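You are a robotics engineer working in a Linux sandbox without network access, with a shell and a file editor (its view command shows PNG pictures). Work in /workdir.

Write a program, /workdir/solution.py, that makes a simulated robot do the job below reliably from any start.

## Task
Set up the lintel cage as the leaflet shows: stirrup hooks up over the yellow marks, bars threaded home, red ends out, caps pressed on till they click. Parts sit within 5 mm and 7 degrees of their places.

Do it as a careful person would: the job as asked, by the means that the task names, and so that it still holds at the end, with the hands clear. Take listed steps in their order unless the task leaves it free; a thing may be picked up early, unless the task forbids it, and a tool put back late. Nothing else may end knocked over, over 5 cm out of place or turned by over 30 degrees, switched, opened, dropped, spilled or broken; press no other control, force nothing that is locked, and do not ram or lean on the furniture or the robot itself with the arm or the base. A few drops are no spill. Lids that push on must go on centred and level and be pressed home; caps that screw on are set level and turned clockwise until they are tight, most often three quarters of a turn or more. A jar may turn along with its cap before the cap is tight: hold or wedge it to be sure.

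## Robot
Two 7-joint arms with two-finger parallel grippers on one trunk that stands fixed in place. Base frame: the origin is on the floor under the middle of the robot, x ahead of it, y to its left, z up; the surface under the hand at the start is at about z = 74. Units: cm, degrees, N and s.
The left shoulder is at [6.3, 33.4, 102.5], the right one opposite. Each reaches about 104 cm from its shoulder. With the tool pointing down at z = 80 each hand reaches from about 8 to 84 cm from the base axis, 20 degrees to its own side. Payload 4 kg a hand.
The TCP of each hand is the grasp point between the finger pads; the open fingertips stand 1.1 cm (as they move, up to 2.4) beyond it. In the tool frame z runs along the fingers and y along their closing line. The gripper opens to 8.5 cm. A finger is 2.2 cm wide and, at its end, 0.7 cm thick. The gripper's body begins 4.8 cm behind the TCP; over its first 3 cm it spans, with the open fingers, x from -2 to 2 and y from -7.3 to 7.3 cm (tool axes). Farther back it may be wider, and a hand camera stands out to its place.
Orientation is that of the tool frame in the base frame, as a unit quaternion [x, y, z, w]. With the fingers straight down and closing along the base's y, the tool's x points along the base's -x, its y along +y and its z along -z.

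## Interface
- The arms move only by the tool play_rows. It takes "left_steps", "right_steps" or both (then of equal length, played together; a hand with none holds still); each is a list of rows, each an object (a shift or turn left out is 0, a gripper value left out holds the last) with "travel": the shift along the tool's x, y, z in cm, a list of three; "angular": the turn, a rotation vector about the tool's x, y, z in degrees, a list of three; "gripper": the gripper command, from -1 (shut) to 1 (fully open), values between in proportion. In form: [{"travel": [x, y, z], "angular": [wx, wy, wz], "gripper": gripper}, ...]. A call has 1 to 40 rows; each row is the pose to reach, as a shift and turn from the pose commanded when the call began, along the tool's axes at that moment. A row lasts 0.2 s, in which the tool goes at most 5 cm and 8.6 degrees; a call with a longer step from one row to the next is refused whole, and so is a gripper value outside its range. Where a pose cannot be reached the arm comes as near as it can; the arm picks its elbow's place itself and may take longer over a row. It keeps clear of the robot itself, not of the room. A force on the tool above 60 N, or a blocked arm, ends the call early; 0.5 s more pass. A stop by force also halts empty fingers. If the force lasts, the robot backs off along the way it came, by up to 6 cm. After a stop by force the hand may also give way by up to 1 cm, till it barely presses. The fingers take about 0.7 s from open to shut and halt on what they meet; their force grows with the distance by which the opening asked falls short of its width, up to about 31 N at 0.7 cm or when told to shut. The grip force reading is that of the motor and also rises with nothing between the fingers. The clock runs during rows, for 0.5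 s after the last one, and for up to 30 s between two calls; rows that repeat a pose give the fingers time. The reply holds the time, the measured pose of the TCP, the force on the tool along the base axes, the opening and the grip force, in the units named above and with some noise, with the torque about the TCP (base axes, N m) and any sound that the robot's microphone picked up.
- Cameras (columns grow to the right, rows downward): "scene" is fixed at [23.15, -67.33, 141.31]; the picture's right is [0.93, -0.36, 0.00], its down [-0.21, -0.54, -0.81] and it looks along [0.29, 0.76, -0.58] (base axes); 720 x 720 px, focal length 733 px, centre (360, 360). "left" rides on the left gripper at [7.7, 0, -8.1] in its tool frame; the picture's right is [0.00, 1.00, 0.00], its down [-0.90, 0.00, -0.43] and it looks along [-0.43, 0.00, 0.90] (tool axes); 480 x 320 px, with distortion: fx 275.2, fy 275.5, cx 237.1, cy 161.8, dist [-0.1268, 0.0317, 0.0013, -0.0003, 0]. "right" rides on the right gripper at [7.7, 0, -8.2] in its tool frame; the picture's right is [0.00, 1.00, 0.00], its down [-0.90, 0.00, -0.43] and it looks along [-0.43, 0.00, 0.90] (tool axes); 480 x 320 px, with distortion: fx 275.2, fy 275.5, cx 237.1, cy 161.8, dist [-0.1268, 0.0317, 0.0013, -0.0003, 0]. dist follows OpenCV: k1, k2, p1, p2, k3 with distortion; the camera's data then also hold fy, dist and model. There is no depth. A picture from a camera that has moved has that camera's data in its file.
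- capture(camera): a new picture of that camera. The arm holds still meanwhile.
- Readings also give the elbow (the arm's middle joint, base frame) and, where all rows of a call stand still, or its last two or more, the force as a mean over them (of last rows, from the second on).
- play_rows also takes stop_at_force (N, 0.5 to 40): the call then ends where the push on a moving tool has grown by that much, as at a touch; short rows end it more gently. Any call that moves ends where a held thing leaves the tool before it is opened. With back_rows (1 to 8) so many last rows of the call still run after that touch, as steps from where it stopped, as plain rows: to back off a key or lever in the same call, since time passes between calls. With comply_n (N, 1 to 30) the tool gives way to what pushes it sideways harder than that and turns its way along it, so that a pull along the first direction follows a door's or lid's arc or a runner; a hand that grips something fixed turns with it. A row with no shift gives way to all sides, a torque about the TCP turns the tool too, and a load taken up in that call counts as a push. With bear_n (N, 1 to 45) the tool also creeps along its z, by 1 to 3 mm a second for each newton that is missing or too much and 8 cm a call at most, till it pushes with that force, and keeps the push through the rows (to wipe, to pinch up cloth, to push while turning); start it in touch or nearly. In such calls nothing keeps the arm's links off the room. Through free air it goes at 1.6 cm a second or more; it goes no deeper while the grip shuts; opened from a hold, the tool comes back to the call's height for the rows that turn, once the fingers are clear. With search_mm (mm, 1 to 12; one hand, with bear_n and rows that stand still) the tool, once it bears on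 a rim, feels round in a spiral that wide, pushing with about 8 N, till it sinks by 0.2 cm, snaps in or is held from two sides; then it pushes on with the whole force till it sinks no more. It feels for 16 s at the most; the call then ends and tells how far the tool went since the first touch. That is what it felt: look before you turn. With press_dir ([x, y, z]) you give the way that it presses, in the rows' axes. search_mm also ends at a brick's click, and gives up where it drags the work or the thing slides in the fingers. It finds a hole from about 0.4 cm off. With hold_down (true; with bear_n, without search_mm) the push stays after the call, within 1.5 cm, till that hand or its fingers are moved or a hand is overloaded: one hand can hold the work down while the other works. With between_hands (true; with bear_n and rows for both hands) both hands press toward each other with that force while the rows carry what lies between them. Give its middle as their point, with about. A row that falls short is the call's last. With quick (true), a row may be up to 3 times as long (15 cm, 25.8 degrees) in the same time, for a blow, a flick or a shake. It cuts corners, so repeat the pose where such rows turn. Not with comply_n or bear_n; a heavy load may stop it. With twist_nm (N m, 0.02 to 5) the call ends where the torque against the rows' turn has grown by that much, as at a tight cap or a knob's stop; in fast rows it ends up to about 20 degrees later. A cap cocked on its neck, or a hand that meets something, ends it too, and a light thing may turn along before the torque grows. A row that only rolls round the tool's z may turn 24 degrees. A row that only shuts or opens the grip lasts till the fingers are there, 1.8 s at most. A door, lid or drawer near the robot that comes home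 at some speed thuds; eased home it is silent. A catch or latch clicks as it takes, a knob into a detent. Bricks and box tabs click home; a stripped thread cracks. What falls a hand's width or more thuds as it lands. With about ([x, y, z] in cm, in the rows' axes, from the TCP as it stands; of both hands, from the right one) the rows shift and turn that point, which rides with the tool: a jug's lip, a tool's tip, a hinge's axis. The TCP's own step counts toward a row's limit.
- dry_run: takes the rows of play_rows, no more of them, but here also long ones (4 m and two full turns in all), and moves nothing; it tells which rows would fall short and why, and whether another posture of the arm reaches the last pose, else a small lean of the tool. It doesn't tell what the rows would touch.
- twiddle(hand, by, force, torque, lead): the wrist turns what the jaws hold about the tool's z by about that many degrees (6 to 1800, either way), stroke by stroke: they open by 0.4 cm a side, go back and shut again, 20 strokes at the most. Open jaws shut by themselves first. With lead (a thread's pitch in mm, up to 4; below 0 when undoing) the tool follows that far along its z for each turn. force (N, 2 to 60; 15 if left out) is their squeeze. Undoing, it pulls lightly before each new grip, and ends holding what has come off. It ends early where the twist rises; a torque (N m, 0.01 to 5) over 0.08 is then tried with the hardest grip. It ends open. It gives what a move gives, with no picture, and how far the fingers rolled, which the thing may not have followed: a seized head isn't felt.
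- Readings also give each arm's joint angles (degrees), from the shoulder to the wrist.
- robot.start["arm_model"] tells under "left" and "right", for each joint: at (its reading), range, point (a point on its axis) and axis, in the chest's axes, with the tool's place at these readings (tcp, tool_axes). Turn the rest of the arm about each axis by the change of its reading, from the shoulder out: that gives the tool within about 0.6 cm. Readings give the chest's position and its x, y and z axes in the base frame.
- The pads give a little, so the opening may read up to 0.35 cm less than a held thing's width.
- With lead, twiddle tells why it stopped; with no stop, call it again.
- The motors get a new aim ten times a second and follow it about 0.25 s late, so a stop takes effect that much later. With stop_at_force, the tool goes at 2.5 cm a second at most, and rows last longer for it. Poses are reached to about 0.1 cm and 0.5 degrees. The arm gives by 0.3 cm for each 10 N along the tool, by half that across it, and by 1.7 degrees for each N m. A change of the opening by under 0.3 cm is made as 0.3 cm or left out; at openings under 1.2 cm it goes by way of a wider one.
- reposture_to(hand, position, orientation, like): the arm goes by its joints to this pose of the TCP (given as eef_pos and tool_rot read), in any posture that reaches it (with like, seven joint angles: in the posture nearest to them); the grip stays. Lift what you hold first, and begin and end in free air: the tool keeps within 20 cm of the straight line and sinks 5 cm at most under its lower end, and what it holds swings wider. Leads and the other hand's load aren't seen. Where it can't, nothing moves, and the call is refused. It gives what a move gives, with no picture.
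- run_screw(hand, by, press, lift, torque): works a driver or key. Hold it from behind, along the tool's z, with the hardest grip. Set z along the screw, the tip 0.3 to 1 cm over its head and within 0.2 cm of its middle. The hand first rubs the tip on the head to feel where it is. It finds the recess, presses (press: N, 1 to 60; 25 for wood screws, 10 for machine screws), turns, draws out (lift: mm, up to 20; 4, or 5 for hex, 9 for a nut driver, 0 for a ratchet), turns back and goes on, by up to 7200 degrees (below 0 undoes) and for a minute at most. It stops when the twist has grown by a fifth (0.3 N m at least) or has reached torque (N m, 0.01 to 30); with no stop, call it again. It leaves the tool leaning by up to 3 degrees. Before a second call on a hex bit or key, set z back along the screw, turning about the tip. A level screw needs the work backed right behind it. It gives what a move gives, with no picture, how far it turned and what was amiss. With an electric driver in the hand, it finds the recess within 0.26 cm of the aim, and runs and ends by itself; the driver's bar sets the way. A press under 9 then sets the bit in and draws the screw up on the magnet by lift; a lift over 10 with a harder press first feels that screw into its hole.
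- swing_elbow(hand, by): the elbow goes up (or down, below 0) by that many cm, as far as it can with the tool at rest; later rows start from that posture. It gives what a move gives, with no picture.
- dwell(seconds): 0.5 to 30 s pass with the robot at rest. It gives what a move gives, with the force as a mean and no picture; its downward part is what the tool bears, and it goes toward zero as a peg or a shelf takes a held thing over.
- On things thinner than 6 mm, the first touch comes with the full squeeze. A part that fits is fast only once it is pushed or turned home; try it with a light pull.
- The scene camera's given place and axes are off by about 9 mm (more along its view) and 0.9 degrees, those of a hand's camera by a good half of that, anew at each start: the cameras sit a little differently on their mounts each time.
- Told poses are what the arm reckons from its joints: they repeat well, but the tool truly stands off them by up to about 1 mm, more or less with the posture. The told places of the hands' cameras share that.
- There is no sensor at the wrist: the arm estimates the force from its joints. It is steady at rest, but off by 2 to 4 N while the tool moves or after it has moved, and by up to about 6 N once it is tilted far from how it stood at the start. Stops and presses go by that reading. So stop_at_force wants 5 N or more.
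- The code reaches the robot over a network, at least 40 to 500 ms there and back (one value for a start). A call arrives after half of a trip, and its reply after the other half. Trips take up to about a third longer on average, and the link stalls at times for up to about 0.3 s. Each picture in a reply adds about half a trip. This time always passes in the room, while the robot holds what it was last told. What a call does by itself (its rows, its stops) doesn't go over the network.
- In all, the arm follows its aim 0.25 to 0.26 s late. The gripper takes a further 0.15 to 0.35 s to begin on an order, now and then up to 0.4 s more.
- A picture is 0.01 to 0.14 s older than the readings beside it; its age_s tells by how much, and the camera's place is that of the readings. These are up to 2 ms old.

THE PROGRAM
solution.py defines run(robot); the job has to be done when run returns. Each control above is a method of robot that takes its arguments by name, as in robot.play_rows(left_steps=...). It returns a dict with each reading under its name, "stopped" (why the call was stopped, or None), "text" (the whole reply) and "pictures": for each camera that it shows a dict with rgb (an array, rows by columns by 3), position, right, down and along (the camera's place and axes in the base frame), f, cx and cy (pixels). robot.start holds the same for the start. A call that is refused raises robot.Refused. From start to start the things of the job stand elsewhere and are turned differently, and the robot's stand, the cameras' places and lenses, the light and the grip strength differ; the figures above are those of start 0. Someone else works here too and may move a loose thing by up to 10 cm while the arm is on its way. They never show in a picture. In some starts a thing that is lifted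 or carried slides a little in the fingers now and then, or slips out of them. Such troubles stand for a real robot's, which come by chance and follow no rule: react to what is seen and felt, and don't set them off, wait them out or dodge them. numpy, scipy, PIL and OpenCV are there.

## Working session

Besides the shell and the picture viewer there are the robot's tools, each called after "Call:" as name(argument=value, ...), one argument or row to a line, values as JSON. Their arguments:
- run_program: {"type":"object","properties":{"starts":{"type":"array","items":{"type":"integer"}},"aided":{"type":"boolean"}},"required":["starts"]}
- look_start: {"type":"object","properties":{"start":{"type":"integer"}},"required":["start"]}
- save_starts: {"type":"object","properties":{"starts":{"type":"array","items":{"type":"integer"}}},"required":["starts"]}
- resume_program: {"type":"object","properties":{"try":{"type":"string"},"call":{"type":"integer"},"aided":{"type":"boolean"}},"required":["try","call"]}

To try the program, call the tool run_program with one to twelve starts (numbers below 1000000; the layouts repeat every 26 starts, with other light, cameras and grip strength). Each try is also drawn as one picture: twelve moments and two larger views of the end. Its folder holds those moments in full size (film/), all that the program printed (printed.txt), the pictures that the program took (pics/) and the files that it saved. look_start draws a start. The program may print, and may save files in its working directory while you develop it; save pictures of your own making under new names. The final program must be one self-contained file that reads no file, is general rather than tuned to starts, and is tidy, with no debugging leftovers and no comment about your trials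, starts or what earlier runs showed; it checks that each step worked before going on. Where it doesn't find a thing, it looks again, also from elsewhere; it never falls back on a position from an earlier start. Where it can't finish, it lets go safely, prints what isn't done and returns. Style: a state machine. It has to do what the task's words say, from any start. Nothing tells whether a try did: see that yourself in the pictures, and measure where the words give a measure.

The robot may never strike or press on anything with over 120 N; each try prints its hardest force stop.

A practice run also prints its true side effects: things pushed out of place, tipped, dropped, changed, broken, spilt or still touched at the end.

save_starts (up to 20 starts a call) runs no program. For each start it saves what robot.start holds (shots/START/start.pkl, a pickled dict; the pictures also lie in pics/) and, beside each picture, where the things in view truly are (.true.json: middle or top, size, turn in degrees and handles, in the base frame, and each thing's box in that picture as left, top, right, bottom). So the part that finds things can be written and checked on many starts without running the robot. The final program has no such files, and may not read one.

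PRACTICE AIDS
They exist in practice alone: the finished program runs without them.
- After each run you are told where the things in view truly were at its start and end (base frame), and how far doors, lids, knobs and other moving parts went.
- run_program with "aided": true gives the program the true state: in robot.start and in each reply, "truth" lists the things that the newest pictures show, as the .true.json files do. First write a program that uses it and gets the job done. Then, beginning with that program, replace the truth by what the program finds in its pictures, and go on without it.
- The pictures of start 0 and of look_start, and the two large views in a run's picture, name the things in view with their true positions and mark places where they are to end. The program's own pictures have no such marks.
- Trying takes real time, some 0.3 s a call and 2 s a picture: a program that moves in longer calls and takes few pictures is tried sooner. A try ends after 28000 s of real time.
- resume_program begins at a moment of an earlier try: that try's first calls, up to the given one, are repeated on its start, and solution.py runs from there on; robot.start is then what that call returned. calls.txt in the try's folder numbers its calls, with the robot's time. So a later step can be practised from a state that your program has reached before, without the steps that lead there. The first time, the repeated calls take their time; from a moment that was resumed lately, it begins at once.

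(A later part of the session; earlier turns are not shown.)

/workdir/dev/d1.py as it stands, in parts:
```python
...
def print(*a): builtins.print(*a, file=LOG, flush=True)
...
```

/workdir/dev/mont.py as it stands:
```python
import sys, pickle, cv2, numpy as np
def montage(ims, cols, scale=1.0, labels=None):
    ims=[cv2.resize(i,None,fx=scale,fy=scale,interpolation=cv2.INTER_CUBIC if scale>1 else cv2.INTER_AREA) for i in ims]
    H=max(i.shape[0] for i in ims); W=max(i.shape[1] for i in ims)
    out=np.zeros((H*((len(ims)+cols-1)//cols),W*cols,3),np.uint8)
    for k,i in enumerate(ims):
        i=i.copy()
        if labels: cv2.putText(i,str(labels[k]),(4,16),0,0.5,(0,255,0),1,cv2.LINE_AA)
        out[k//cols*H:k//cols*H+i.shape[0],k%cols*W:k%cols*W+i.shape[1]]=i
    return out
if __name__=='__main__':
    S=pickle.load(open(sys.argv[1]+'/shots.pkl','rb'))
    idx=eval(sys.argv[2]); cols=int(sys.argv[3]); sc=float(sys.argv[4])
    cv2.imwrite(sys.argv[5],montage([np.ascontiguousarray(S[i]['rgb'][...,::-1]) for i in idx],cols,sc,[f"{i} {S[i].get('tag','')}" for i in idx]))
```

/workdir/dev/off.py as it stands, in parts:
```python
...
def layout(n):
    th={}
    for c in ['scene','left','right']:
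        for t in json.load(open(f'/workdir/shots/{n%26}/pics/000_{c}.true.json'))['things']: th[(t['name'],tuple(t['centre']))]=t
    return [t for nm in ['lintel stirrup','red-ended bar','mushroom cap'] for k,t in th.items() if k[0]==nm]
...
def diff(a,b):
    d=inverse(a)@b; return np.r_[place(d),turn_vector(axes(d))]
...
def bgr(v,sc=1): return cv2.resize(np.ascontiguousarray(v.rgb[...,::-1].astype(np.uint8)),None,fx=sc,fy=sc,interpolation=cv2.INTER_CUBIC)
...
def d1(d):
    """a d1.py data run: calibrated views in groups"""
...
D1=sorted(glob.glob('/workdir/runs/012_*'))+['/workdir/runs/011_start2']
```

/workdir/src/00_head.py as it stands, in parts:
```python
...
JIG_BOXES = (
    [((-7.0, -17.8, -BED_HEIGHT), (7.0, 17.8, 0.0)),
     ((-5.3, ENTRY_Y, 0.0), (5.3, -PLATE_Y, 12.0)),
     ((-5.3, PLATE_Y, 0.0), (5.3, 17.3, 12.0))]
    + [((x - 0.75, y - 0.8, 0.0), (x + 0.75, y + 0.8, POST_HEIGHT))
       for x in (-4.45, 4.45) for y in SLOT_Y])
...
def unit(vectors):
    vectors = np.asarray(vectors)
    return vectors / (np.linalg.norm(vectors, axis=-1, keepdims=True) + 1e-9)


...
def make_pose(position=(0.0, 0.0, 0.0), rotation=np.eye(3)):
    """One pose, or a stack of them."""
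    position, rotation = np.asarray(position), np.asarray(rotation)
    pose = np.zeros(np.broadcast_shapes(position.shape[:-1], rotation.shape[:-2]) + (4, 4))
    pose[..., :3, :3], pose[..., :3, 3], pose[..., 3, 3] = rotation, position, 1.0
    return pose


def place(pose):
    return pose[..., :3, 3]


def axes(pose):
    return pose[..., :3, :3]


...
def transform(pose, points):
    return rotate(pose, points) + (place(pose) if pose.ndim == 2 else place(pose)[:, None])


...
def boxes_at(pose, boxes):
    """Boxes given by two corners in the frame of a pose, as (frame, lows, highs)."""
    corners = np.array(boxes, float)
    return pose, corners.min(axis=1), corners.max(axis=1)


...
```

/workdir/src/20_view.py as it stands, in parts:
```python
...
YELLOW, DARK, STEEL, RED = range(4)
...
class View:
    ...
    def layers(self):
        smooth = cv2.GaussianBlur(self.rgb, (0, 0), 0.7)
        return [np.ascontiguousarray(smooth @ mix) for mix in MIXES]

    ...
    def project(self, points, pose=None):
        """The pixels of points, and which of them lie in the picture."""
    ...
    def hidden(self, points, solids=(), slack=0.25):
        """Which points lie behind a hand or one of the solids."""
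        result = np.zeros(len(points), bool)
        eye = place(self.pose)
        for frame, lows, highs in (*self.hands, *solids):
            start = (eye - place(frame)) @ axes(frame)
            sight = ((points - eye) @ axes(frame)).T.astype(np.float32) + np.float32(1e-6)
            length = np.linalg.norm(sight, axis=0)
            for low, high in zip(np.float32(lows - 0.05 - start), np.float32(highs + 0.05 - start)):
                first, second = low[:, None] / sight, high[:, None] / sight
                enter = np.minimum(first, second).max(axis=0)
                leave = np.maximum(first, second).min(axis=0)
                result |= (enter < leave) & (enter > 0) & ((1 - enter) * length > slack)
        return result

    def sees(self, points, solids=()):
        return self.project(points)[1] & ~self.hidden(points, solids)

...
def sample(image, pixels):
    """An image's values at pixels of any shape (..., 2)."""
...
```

View /workdir/v/a.png

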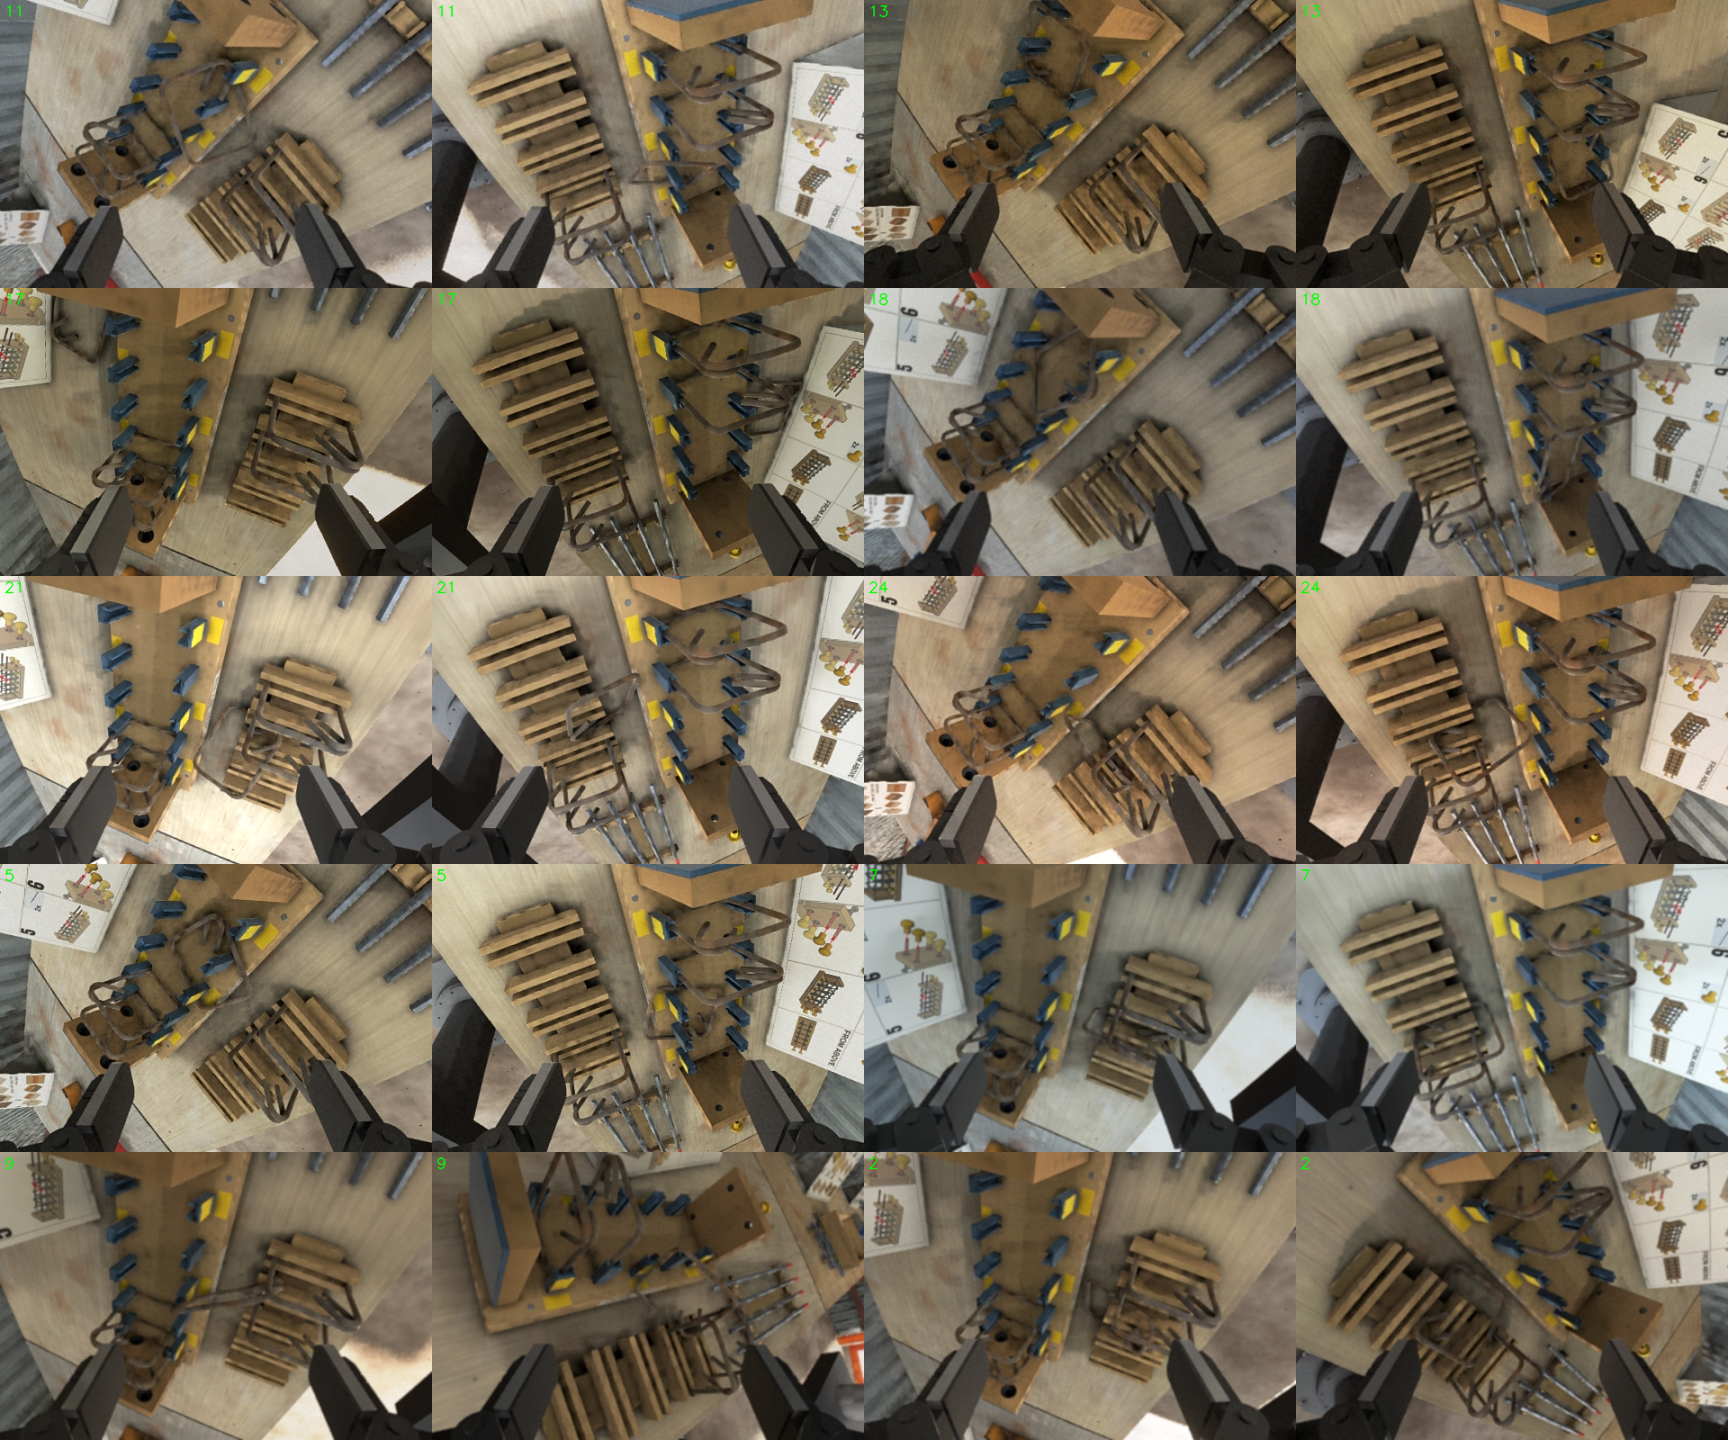

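```bash
cd /workdir && cat > dev/t8.py <<'E'
exec(open('dev/off.py').read())
ims=[]
def g8(a,lo,hi): return cv2.cvtColor(np.clip((a-lo)/(hi-lo)*255,0,255).astype(np.uint8),cv2.COLOR_GRAY2BGR)
for n,k in ((11,0),(7,3),(9,0),(24,3)):
    v=d1(f'runs/012_start{n}')['drop'][k]
    l=np.log(cv2.GaussianBlur(v.rgb,(0,0),1.0)+8); R,G,B=np.moveaxis(l,2,0)
    a=B-G; b=R-2*G+B; c=v.layers[STEEL]
    ims+=[bgr(v),g8(a-np.median(a),-.3,.3),g8(b-np.median(b),-.25,.25),g8(c,-90,-10)]
cv2.imwrite('v/a.png',montage(ims,4,1.0))
E
python dev/t8.py
```

```text
(no output)
```

View /workdir/v/a.png

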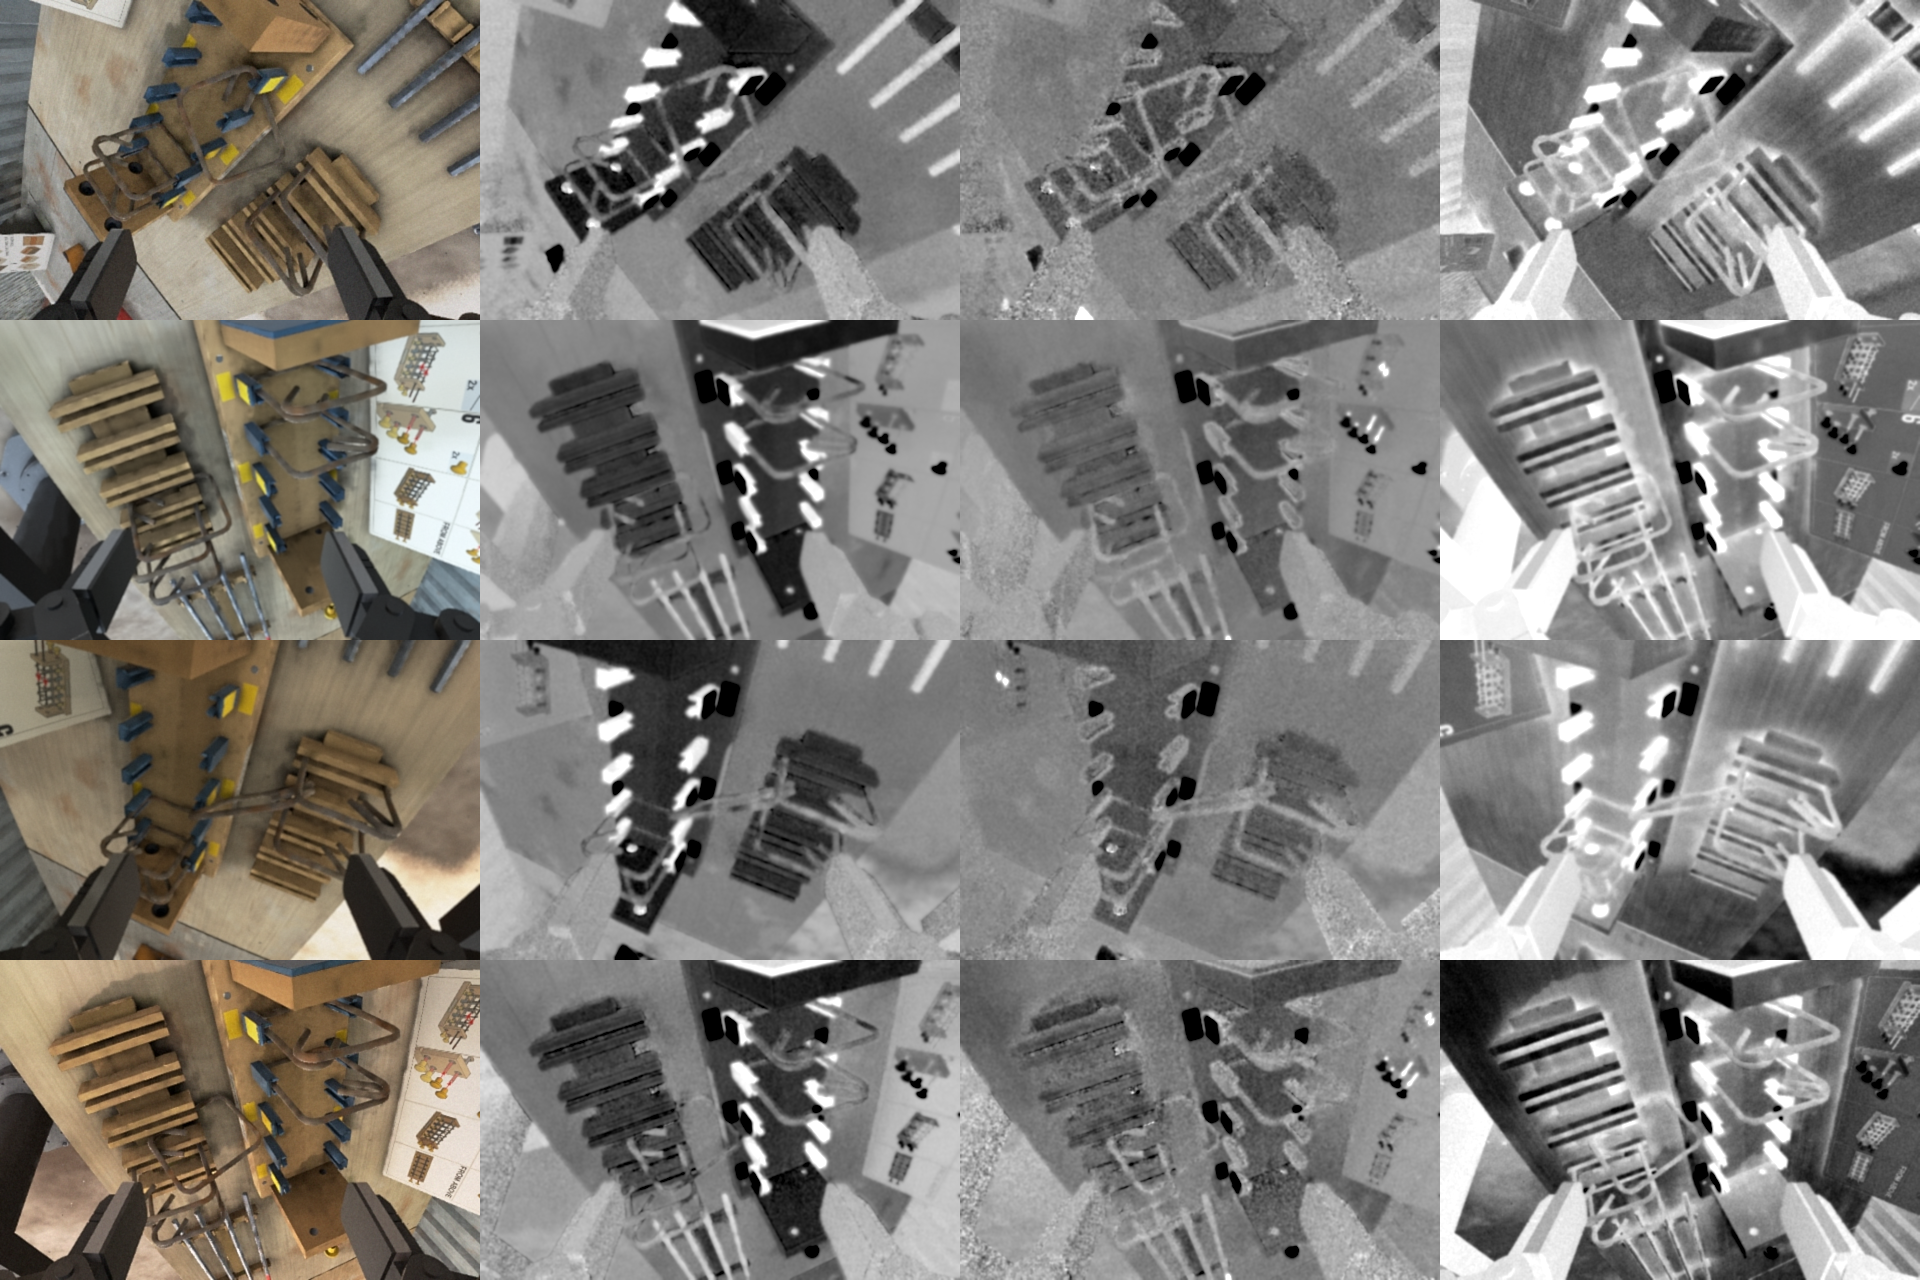

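```bash
cd /workdir && sed -n 1,30p dev/t4.py; python dev/t4.py 2>&1 | tail -12
```

```text
exec(open('dev/vis0.py').read())
from mont import montage
from scipy.ndimage import map_coordinates
cal=np.load('dev/cal3.npy')
par=dict(w=4.2,h=5.2,rc=1.35,a1=0,a2=.33,b=-.33,r=.3,bias=0)
names=list(par)
poses=[[40,y,80.25,0,0,0] for y in (30.7,25.7,20.7,15.7,10.7)]+[[40,10.9,93.6,0,0,3]]
x0=np.r_[list(par.values()),np.ravel(poses)];n0=len(par)
def shape(x):
    p=dict(zip(names,x));w,h,rc=p['w'],p['h'],p['rc'];P=[];T=[]
    def line(a,b,n):
        a=np.array(a);b=np.array(b)
        for t in (np.arange(n)+.5)/n:P.append(a+(b-a)*t);T.append((b-a)/np.linalg.norm(b-a))
    def arc(cx,cz,y,a0,a1,n):
        for a in np.radians(a0+(a1-a0)*(np.arange(n)+.5)/n):P.append([cx+rc*np.cos(a),y,cz+rc*np.sin(a)]);T.append([-np.sin(a),0,np.cos(a)])
    u,v=w-rc,h-rc;s=.7071
    line([u,p['a1'],h],[-u,p['a2'],h],10);line([w,0,v],[w,0,-v],12);line([u,0,-h],[-u,0,-h],10);line([-w,0,-v],[-w,p['b'],v],12)
    arc(u,v,p['a1']/2,0,90,4);arc(u,-v,0,-90,0,4);arc(-u,-v,0,180,270,4)
    line([-u-rc*s+.5,p['a2'],v-rc*s-.5],[-u-rc*s+2,p['a2'],v-rc*s-2],4);line([-u+rc*s+.5,p['b'],v+rc*s-.5],[-u+rc*s+2,p['b'],v+rc*s-2],4)
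    return np.array(P),np.array(T),p['r']
def model(x,k):
    P,T,r=shape(x);q=x[n0+6*k:n0+6*k+6];R=Rot.from_rotvec(q[3:],degrees=True).as_matrix();return P@R.T+q[:3],T@R.T,r
def edges(s,cr,P,T,r,sg):
    c,_=cam(s,cr);N=np.cross(T,P-c);N/=np.linalg.norm(N,axis=1)[:,None];return proj(s,cr,P+sg*r*N),proj(s,cr,P)
V=[(s,k) for s in [S4[0],S4[1],S5[0],S5[5],S5[6],S5[7],S5[9],S5[10],S5[11]] for k in range(5)]+[(S5[i],5) for i in (16,17,18)]
x=x0.copy()
for rng in (4,3,2,1.5,1.5):
    obs=[]
    for s,k in V:
        cr=cal[:6] if s['cam']=='left' else cal[6:12];P,T,r=model(x,k);im=np.sqrt(s['rgb'].astype(np.float32))
[-4.113 -0.668  4.707]
far top [-5.24  14.999 12.304] [ 5.104 14.999 12.186] [-5.253 16.924 11.507] [-5.223 17.232 11.507] near [ -5.516 -17.391  11.559] [  6.857 -17.811   0.007] [ -7.091 -17.94    0.007]
redend [ 39.703 -37.946  76.1  ]
redstart [ 39.69  -33.292  76.1  ]
tip [39.808  1.346 76.1  ]
dome [ 65.896 -21.174  76.4  ]
r1 [ 63.643 -20.398  76.4  ]
r2 [ 63.648 -19.617  76.4  ]
r3 [ 68.433 -20.555  76.4  ]
r4 [ 68.434 -19.803  76.4  ]
s1 [ 64.743 -17.092  76.4  ]
s2 [ 67.024 -17.017  76.4  ]
```

```bash
cd /workdir && python - <<'E'
s=open('src/20_view.py').read()
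a=s.index('            start = (eye - place(frame))'); b=s.index('        return result\n\n    def sees')
s=s[:a]+'''            start = (eye - place(frame)) @ axes(frame)
            sight = np.float32(((points - eye) @ axes(frame)).T[:, None] + 1e-6)
            first = np.float32(lows - 0.05 - start).T[..., None] / sight
            second = np.float32(highs + 0.05 - start).T[..., None] / sight
            enter, leave = np.minimum(first, second).max(axis=0), np.maximum(first, second).min(axis=0)
            result |= ((enter < leave) & (enter > 0) & (enter < 1 - slack / distance)).any(axis=0)
'''+s[b:]
s=s.replace('''        eye = place(self.pose)
        for frame''','''        eye = place(self.pose)
        distance = np.linalg.norm(points - eye, axis=1)
        for frame''')
open('src/20_view.py','w').write(s)
E
cat > src/40_parts.py <<'E'
# ---------------------------------------------------------------------------- the parts

def stirrup_wire(spacing):
    """Points along a stirrup's wire, from the end of one hook to the end of the other, and tangents."""
    def bend(x, y, z, first, last):
        return [(x + 1.2 * np.cos(angle), y, z + 1.2 * np.sin(angle))
                for angle in np.radians(np.linspace(first, last, 10))]

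    line = np.array(bend(-3, 0.28, 4, 225, 90) + bend(3, 0, 4, 90, 0) + bend(3, 0, -4, 0, -90)
                    + bend(-3, 0, -4, 270, 180) + bend(-3, -0.32, 4, 180, 45))
    tail = np.array([2.0, 0.0, -2.0])
    line = np.vstack([line[0] + tail, line, line[-1] + tail])
    lengths = np.r_[0, np.cumsum(np.linalg.norm(np.diff(line, axis=0), axis=1))]
    marks = np.arange(spacing / 2, lengths[-1], spacing)
    before, points, after = (np.stack([np.interp(marks + step, lengths, row) for row in line.T], axis=1)
                             for step in (-0.15, 0.0, 0.15))
    return points, unit(after - before)


E
cat > dev/t8.py <<'E'
exec(open('dev/off.py').read())
P,T=stirrup_wire(.3); P=P[P[:,2]>-1]
def f(v,Q,sol=()):
    Q=Q[v.sees(Q,sol)]; l=np.log(cv2.GaussianBlur(v.rgb,(0,0),.8)+8); R,G,B=[sample(np.ascontiguousarray(l[...,k]),v.project(Q)[0]) for k in range(3)]
    return np.c_[G,R-G,B-G]
rng=np.random.default_rng(0)
for d in D1:
    g=d1(d); j=g['jig']; S=[make_pose(t['centre'],axes(j)) for t in layout(g['n'])[:5]]
    for v in g['left'][::2]+g['right'][1::2]:
        w=f(v,np.concatenate([transform(s,P) for s in S])); bed=np.median(f(v,transform(j,rng.uniform((-3,-13,0),(3,13,0),(300,3)))),0)
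        tab=np.median(f(v,transform(j,rng.uniform((-26,-25,-3.5),(14,30,-3.5),(900,3))),[boxes_at(j,JIG_BOXES+[((-23,-10,-3.5),(-12,16,8))])]),0)
        l=np.log(v.rgb+8); al=np.median(np.stack([l[...,1],l[...,0]-l[...,1],l[...,2]-l[...,1]],-1).reshape(-1,3),0)
        print(g['n'],v.arm.side[0],'wire',np.median(w,0),(np.percentile(w,84,0)-np.percentile(w,16,0))/2,'bed',bed,'tab',tab,'all',al)
E
python dev/t8.py
```

```text
11 l wire [ 4.42  0.11 -0.15] [0.27 0.04 0.05] bed [ 4.63  0.16 -0.32] tab [ 5.02  0.06 -0.13] all [ 4.91  0.06 -0.13]
11 l wire [ 4.44  0.11 -0.15] [0.21 0.04 0.05] bed [ 4.72  0.16 -0.31] tab [ 4.92  0.06 -0.13] all [ 4.86  0.06 -0.13]
11 r wire [ 4.72  0.09 -0.13] [0.39 0.05 0.07] bed [ 4.77  0.16 -0.33] tab [ 4.98  0.05 -0.14] all [ 5.04  0.05 -0.14]
11 r wire [ 4.53  0.1  -0.15] [0.18 0.04 0.04] bed [ 4.64  0.16 -0.33] tab [ 5.02  0.06 -0.16] all [ 4.98  0.05 -0.13]
13 l wire [ 4.31  0.17 -0.3 ] [0.21 0.04 0.07] bed [ 4.46  0.21 -0.46] tab [ 4.77  0.12 -0.26] all [ 4.68  0.13 -0.25]
13 l wire [ 4.25  0.16 -0.26] [0.34 0.05 0.08] bed [ 4.47  0.22 -0.46] tab [ 4.59  0.12 -0.26] all [ 4.48  0.14 -0.27]
13 l wire [ 4.42  0.17 -0.27] [0.19 0.04 0.05] bed [ 4.52  0.21 -0.44] tab [ 4.81  0.12 -0.28] all [ 4.65  0.12 -0.26]
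13 r wire [ 4.49  0.13 -0.25] [0.27 0.04 0.06] bed [ 4.51  0.19 -0.44] tab [ 4.69  0.09 -0.25] all [ 4.77  0.09 -0.24]
13 r wire [ 4.61  0.12 -0.26] [0.2  0.03 0.04] bed [ 4.63  0.19 -0.43] tab [ 4.91  0.09 -0.26] all [ 4.88  0.08 -0.22]
17 l wire [ 4.34  0.14 -0.27] [0.3  0.05 0.06] bed [ 4.47  0.18 -0.44] tab [ 4.76  0.08 -0.24] all [ 4.71  0.1  -0.24]
17 l wire [ 4.48  0.12 -0.22] [0.4  0.05 0.1 ] bed [ 4.6   0.18 -0.43] tab [ 4.61  0.08 -0.23] all [ 4.6   0.1  -0.24]
17 l wire [ 4.35  0.13 -0.24] [0.19 0.04 0.05] bed [ 4.45  0.18 -0.43] tab [ 4.85  0.08 -0.22] all [ 4.67  0.09 -0.24]
17 r wire [ 4.48  0.22 -0.3 ] [0.34 0.05 0.1 ] bed [ 4.51  0.27 -0.49] tab [ 4.7   0.18 -0.29] all [ 4.72  0.18 -0.28]
17 r wire [ 4.5   0.22 -0.3 ] [0.26 0.04 0.05] bed [ 4.58  0.27 -0.48] tab [ 4.89  0.18 -0.29] all [ 4.84  0.17 -0.26]
18 l wire [ 4.22  0.09 -0.14] [0.27 0.04 0.05] bed [ 4.45  0.15 -0.29] tab [ 4.83  0.05 -0.11] all [ 4.74  0.06 -0.1 ]
18 l wire [ 4.21  0.08 -0.09] [0.4  0.05 0.08] bed [ 4.39  0.15 -0.3 ] tab [ 4.59  0.05 -0.1 ] all [ 4.42  0.06 -0.12]
18 l wire [ 4.39  0.09 -0.12] [0.15 0.04 0.05] bed [ 4.47  0.14 -0.28] tab [ 4.86  0.04 -0.1 ] all [ 4.73  0.05 -0.11]
18 r wire [ 4.47  0.09 -0.1 ] [0.34 0.04 0.06] bed [ 4.68  0.17 -0.29] tab [ 4.81  0.06 -0.11] all [ 4.81  0.05 -0.1 ]
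18 r wire [ 4.43  0.09 -0.12] [0.18 0.04 0.04] bed [ 4.63  0.17 -0.29] tab [ 4.94  0.06 -0.12] all [ 4.88  0.05 -0.1 ]
21 l wire [ 4.4   0.12 -0.17] [0.27 0.04 0.06] bed [ 4.69  0.17 -0.33] tab [ 5.08  0.06 -0.15] all [ 4.9   0.08 -0.15]
21 l wire [ 4.63  0.11 -0.15] [0.34 0.04 0.06] bed [ 4.87  0.17 -0.33] tab [ 5.01  0.07 -0.15] all [ 4.8   0.08 -0.15]
21 l wire [ 4.63  0.11 -0.15] [0.16 0.04 0.05] bed [ 4.75  0.16 -0.32] tab [ 5.13  0.06 -0.14] all [ 4.92  0.08 -0.15]
21 r wire [ 4.45  0.1  -0.16] [0.27 0.04 0.05] bed [ 4.62  0.17 -0.35] tab [ 4.9   0.07 -0.16] all [ 4.81  0.07 -0.15]
21 r wire [ 4.47  0.1  -0.17] [0.19 0.04 0.04] bed [ 4.54  0.16 -0.34] tab [ 4.92  0.07 -0.17] all [ 4.89  0.07 -0.15]
24 l wire [ 4.5   0.2  -0.24] [0.26 0.04 0.06] bed [ 4.65  0.24 -0.41] tab [ 4.94  0.13 -0.2 ] all [ 4.89  0.15 -0.21]
24 l wire [ 4.46  0.19 -0.21] [0.39 0.05 0.08] bed [ 4.67  0.24 -0.4 ] tab [ 4.73  0.14 -0.21] all [ 4.71  0.16 -0.21]
24 l wire [ 4.55  0.19 -0.21] [0.15 0.05 0.05] bed [ 4.69  0.23 -0.39] tab [ 4.91  0.13 -0.21] all [ 4.86  0.14 -0.22]
24 r wire [ 4.57  0.16 -0.22] [0.35 0.05 0.08] bed [ 4.64  0.22 -0.4 ] tab [ 4.79  0.12 -0.21] all [ 4.84  0.12 -0.2 ]
24 r wire [ 4.54  0.16 -0.21] [0.21 0.04 0.04] bed [ 4.61  0.21 -0.4 ] tab [ 4.84  0.13 -0.23] all [ 4.87  0.11 -0.19]
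5 l wire [ 4.26  0.13 -0.22] [0.28 0.04 0.07] bed [ 4.58  0.18 -0.38] tab [ 4.98  0.07 -0.19] all [ 4.86  0.09 -0.18]
5 l wire [ 4.36  0.11 -0.19] [0.39 0.05 0.09] bed [ 4.72  0.18 -0.37] tab [ 4.98  0.08 -0.18] all [ 4.73  0.09 -0.19]
5 l wire [ 4.46  0.12 -0.2 ] [0.17 0.05 0.06] bed [ 4.63  0.17 -0.36] tab [ 5.01  0.06 -0.19] all [ 4.83  0.08 -0.19]
5 r wire [ 4.34  0.1  -0.22] [0.34 0.04 0.07] bed [ 4.63  0.15 -0.37] tab [ 4.86  0.04 -0.17] all [ 4.84  0.04 -0.15]
5 r wire [ 4.43  0.09 -0.2 ] [0.2  0.04 0.05] bed [ 4.62  0.15 -0.35] tab [ 4.98  0.05 -0.18] all [ 4.91  0.04 -0.16]
7 l wire [ 4.36  0.05 -0.11] [0.23 0.04 0.04] bed [ 4.53  0.1  -0.29] tab [ 4.89 -0.   -0.09] all [ 4.76  0.   -0.07]
7 l wire [ 4.47  0.04 -0.08] [0.39 0.04 0.06] bed [ 4.6   0.1  -0.28] tab [ 4.75  0.   -0.08] all [ 4.57  0.01 -0.08]
7 l wire [ 4.6   0.04 -0.09] [0.17 0.04 0.04] bed [ 4.67  0.1  -0.27] tab [ 5.03 -0.   -0.07] all [ 4.86  0.01 -0.09]
7 r wire [ 4.38  0.11 -0.15] [0.31 0.04 0.05] bed [ 4.62  0.15 -0.32] tab [ 4.85  0.05 -0.12] all [ 4.8   0.04 -0.1 ]
7 r wire [ 4.4   0.09 -0.14] [0.15 0.04 0.04] bed [ 4.55  0.15 -0.31] tab [ 4.92  0.05 -0.13] all [ 4.85  0.04 -0.1 ]
9 l wire [ 4.25  0.15 -0.23] [0.25 0.04 0.05] bed [ 4.45  0.19 -0.39] tab [ 4.79  0.1  -0.19] all [ 4.7   0.11 -0.19]
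9 l wire [ 4.34  0.15 -0.2 ] [0.34 0.04 0.07] bed [ 4.48  0.2  -0.38] tab [ 4.58  0.1  -0.19] all [ 4.45  0.11 -0.2 ]
9 l wire [ 4.37  0.14 -0.21] [0.16 0.04 0.04] bed [ 4.5   0.19 -0.37] tab [ 4.75  0.1  -0.19] all [ 4.67  0.11 -0.2 ]
9 r wire [ 4.31  0.18 -0.22] [0.34 0.05 0.07] bed [ 4.51  0.22 -0.38] tab [ 4.73  0.12 -0.19] all [ 4.71  0.12 -0.18]
9 r wire [ 4.29  0.17 -0.21] [0.2  0.04 0.05] bed [ 4.44  0.22 -0.37] tab [ 4.8   0.13 -0.2 ] all [ 4.7   0.12 -0.17]
2 l wire [ 4.44  0.14 -0.2 ] [0.2  0.04 0.04] bed [ 4.41  0.18 -0.39] tab [ 4.73  0.09 -0.19] all [ 4.67  0.1  -0.17]
2 l wire [ 4.29  0.14 -0.18] [0.33 0.04 0.06] bed [ 4.39  0.19 -0.38] tab [ 4.56  0.1  -0.18] all [ 4.39  0.12 -0.2 ]
2 l wire [ 4.22  0.14 -0.18] [0.19 0.05 0.05] bed [ 4.38  0.18 -0.37] tab [ 4.68  0.1  -0.19] all [ 4.49  0.1  -0.18]
2 r wire [ 4.31  0.09 -0.2 ] [0.25 0.03 0.05] bed [ 4.46  0.14 -0.37] tab [ 4.63  0.04 -0.17] all [ 4.7   0.04 -0.16]
2 r wire [ 4.32  0.1  -0.2 ] [0.17 0.03 0.05] bed [ 4.47  0.14 -0.35] tab [ 4.84  0.05 -0.19] all [ 4.74  0.04 -0.15]
```

```bash
cd /workdir && cat > dev/t8.py <<'E'
exec(open('dev/off.py').read())
ims=[]
def g8(a,lo,hi): return cv2.cvtColor(np.clip((a-lo)/(hi-lo)*255,0,255).astype(np.uint8),cv2.COLOR_GRAY2BGR)
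def ridges(W,d=5.5):
    out=[]
    for k in range(8):
        t=np.array([np.cos(k*np.pi/8),np.sin(k*np.pi/8)]); n=t[::-1]*(1,-1)
        g=np.stack(np.meshgrid(np.arange(-12,13),np.arange(-12,13)),-1)
        def ker(o): K=np.exp(-.5*((g@t/3.5)**2+((g@n-o)/.8)**2)); return np.float32(K/K.sum())
        c,a,b=[cv2.filter2D(W,-1,ker(o)) for o in(0,-d,d)]
        out.append(c-np.maximum(a,b))
    return np.array(out)
for n,k in ((11,0),(7,3),(9,0),(24,3)):
    v=d1(f'runs/012_start{n}')['drop'][k]
    l=np.log(cv2.GaussianBlur(v.rgb,(0,0),1.0)+8); R,G,B=np.moveaxis(l,2,0)
    bg=B-G; rg=R-G; bg-=np.median(bg); rg-=np.median(rg); G=G-np.median(G)
    p=lambda a:np.maximum(a,0)
    W=-np.minimum(np.sqrt((p(-.02-bg)/.06)**2+(p(G+.6)/.25)**2+(p(.06-rg)/.04)**2),3.6)
    ims+=[bgr(v),g8(W,-3.6,0),g8(ridges(W).max(0),0,1.2),g8(ridges(v.layers[STEEL]).max(0),0,16)]
cv2.imwrite('v/a.png',montage(ims,4,1.0))
E
python dev/t8.py
```

```text
(no output)
```

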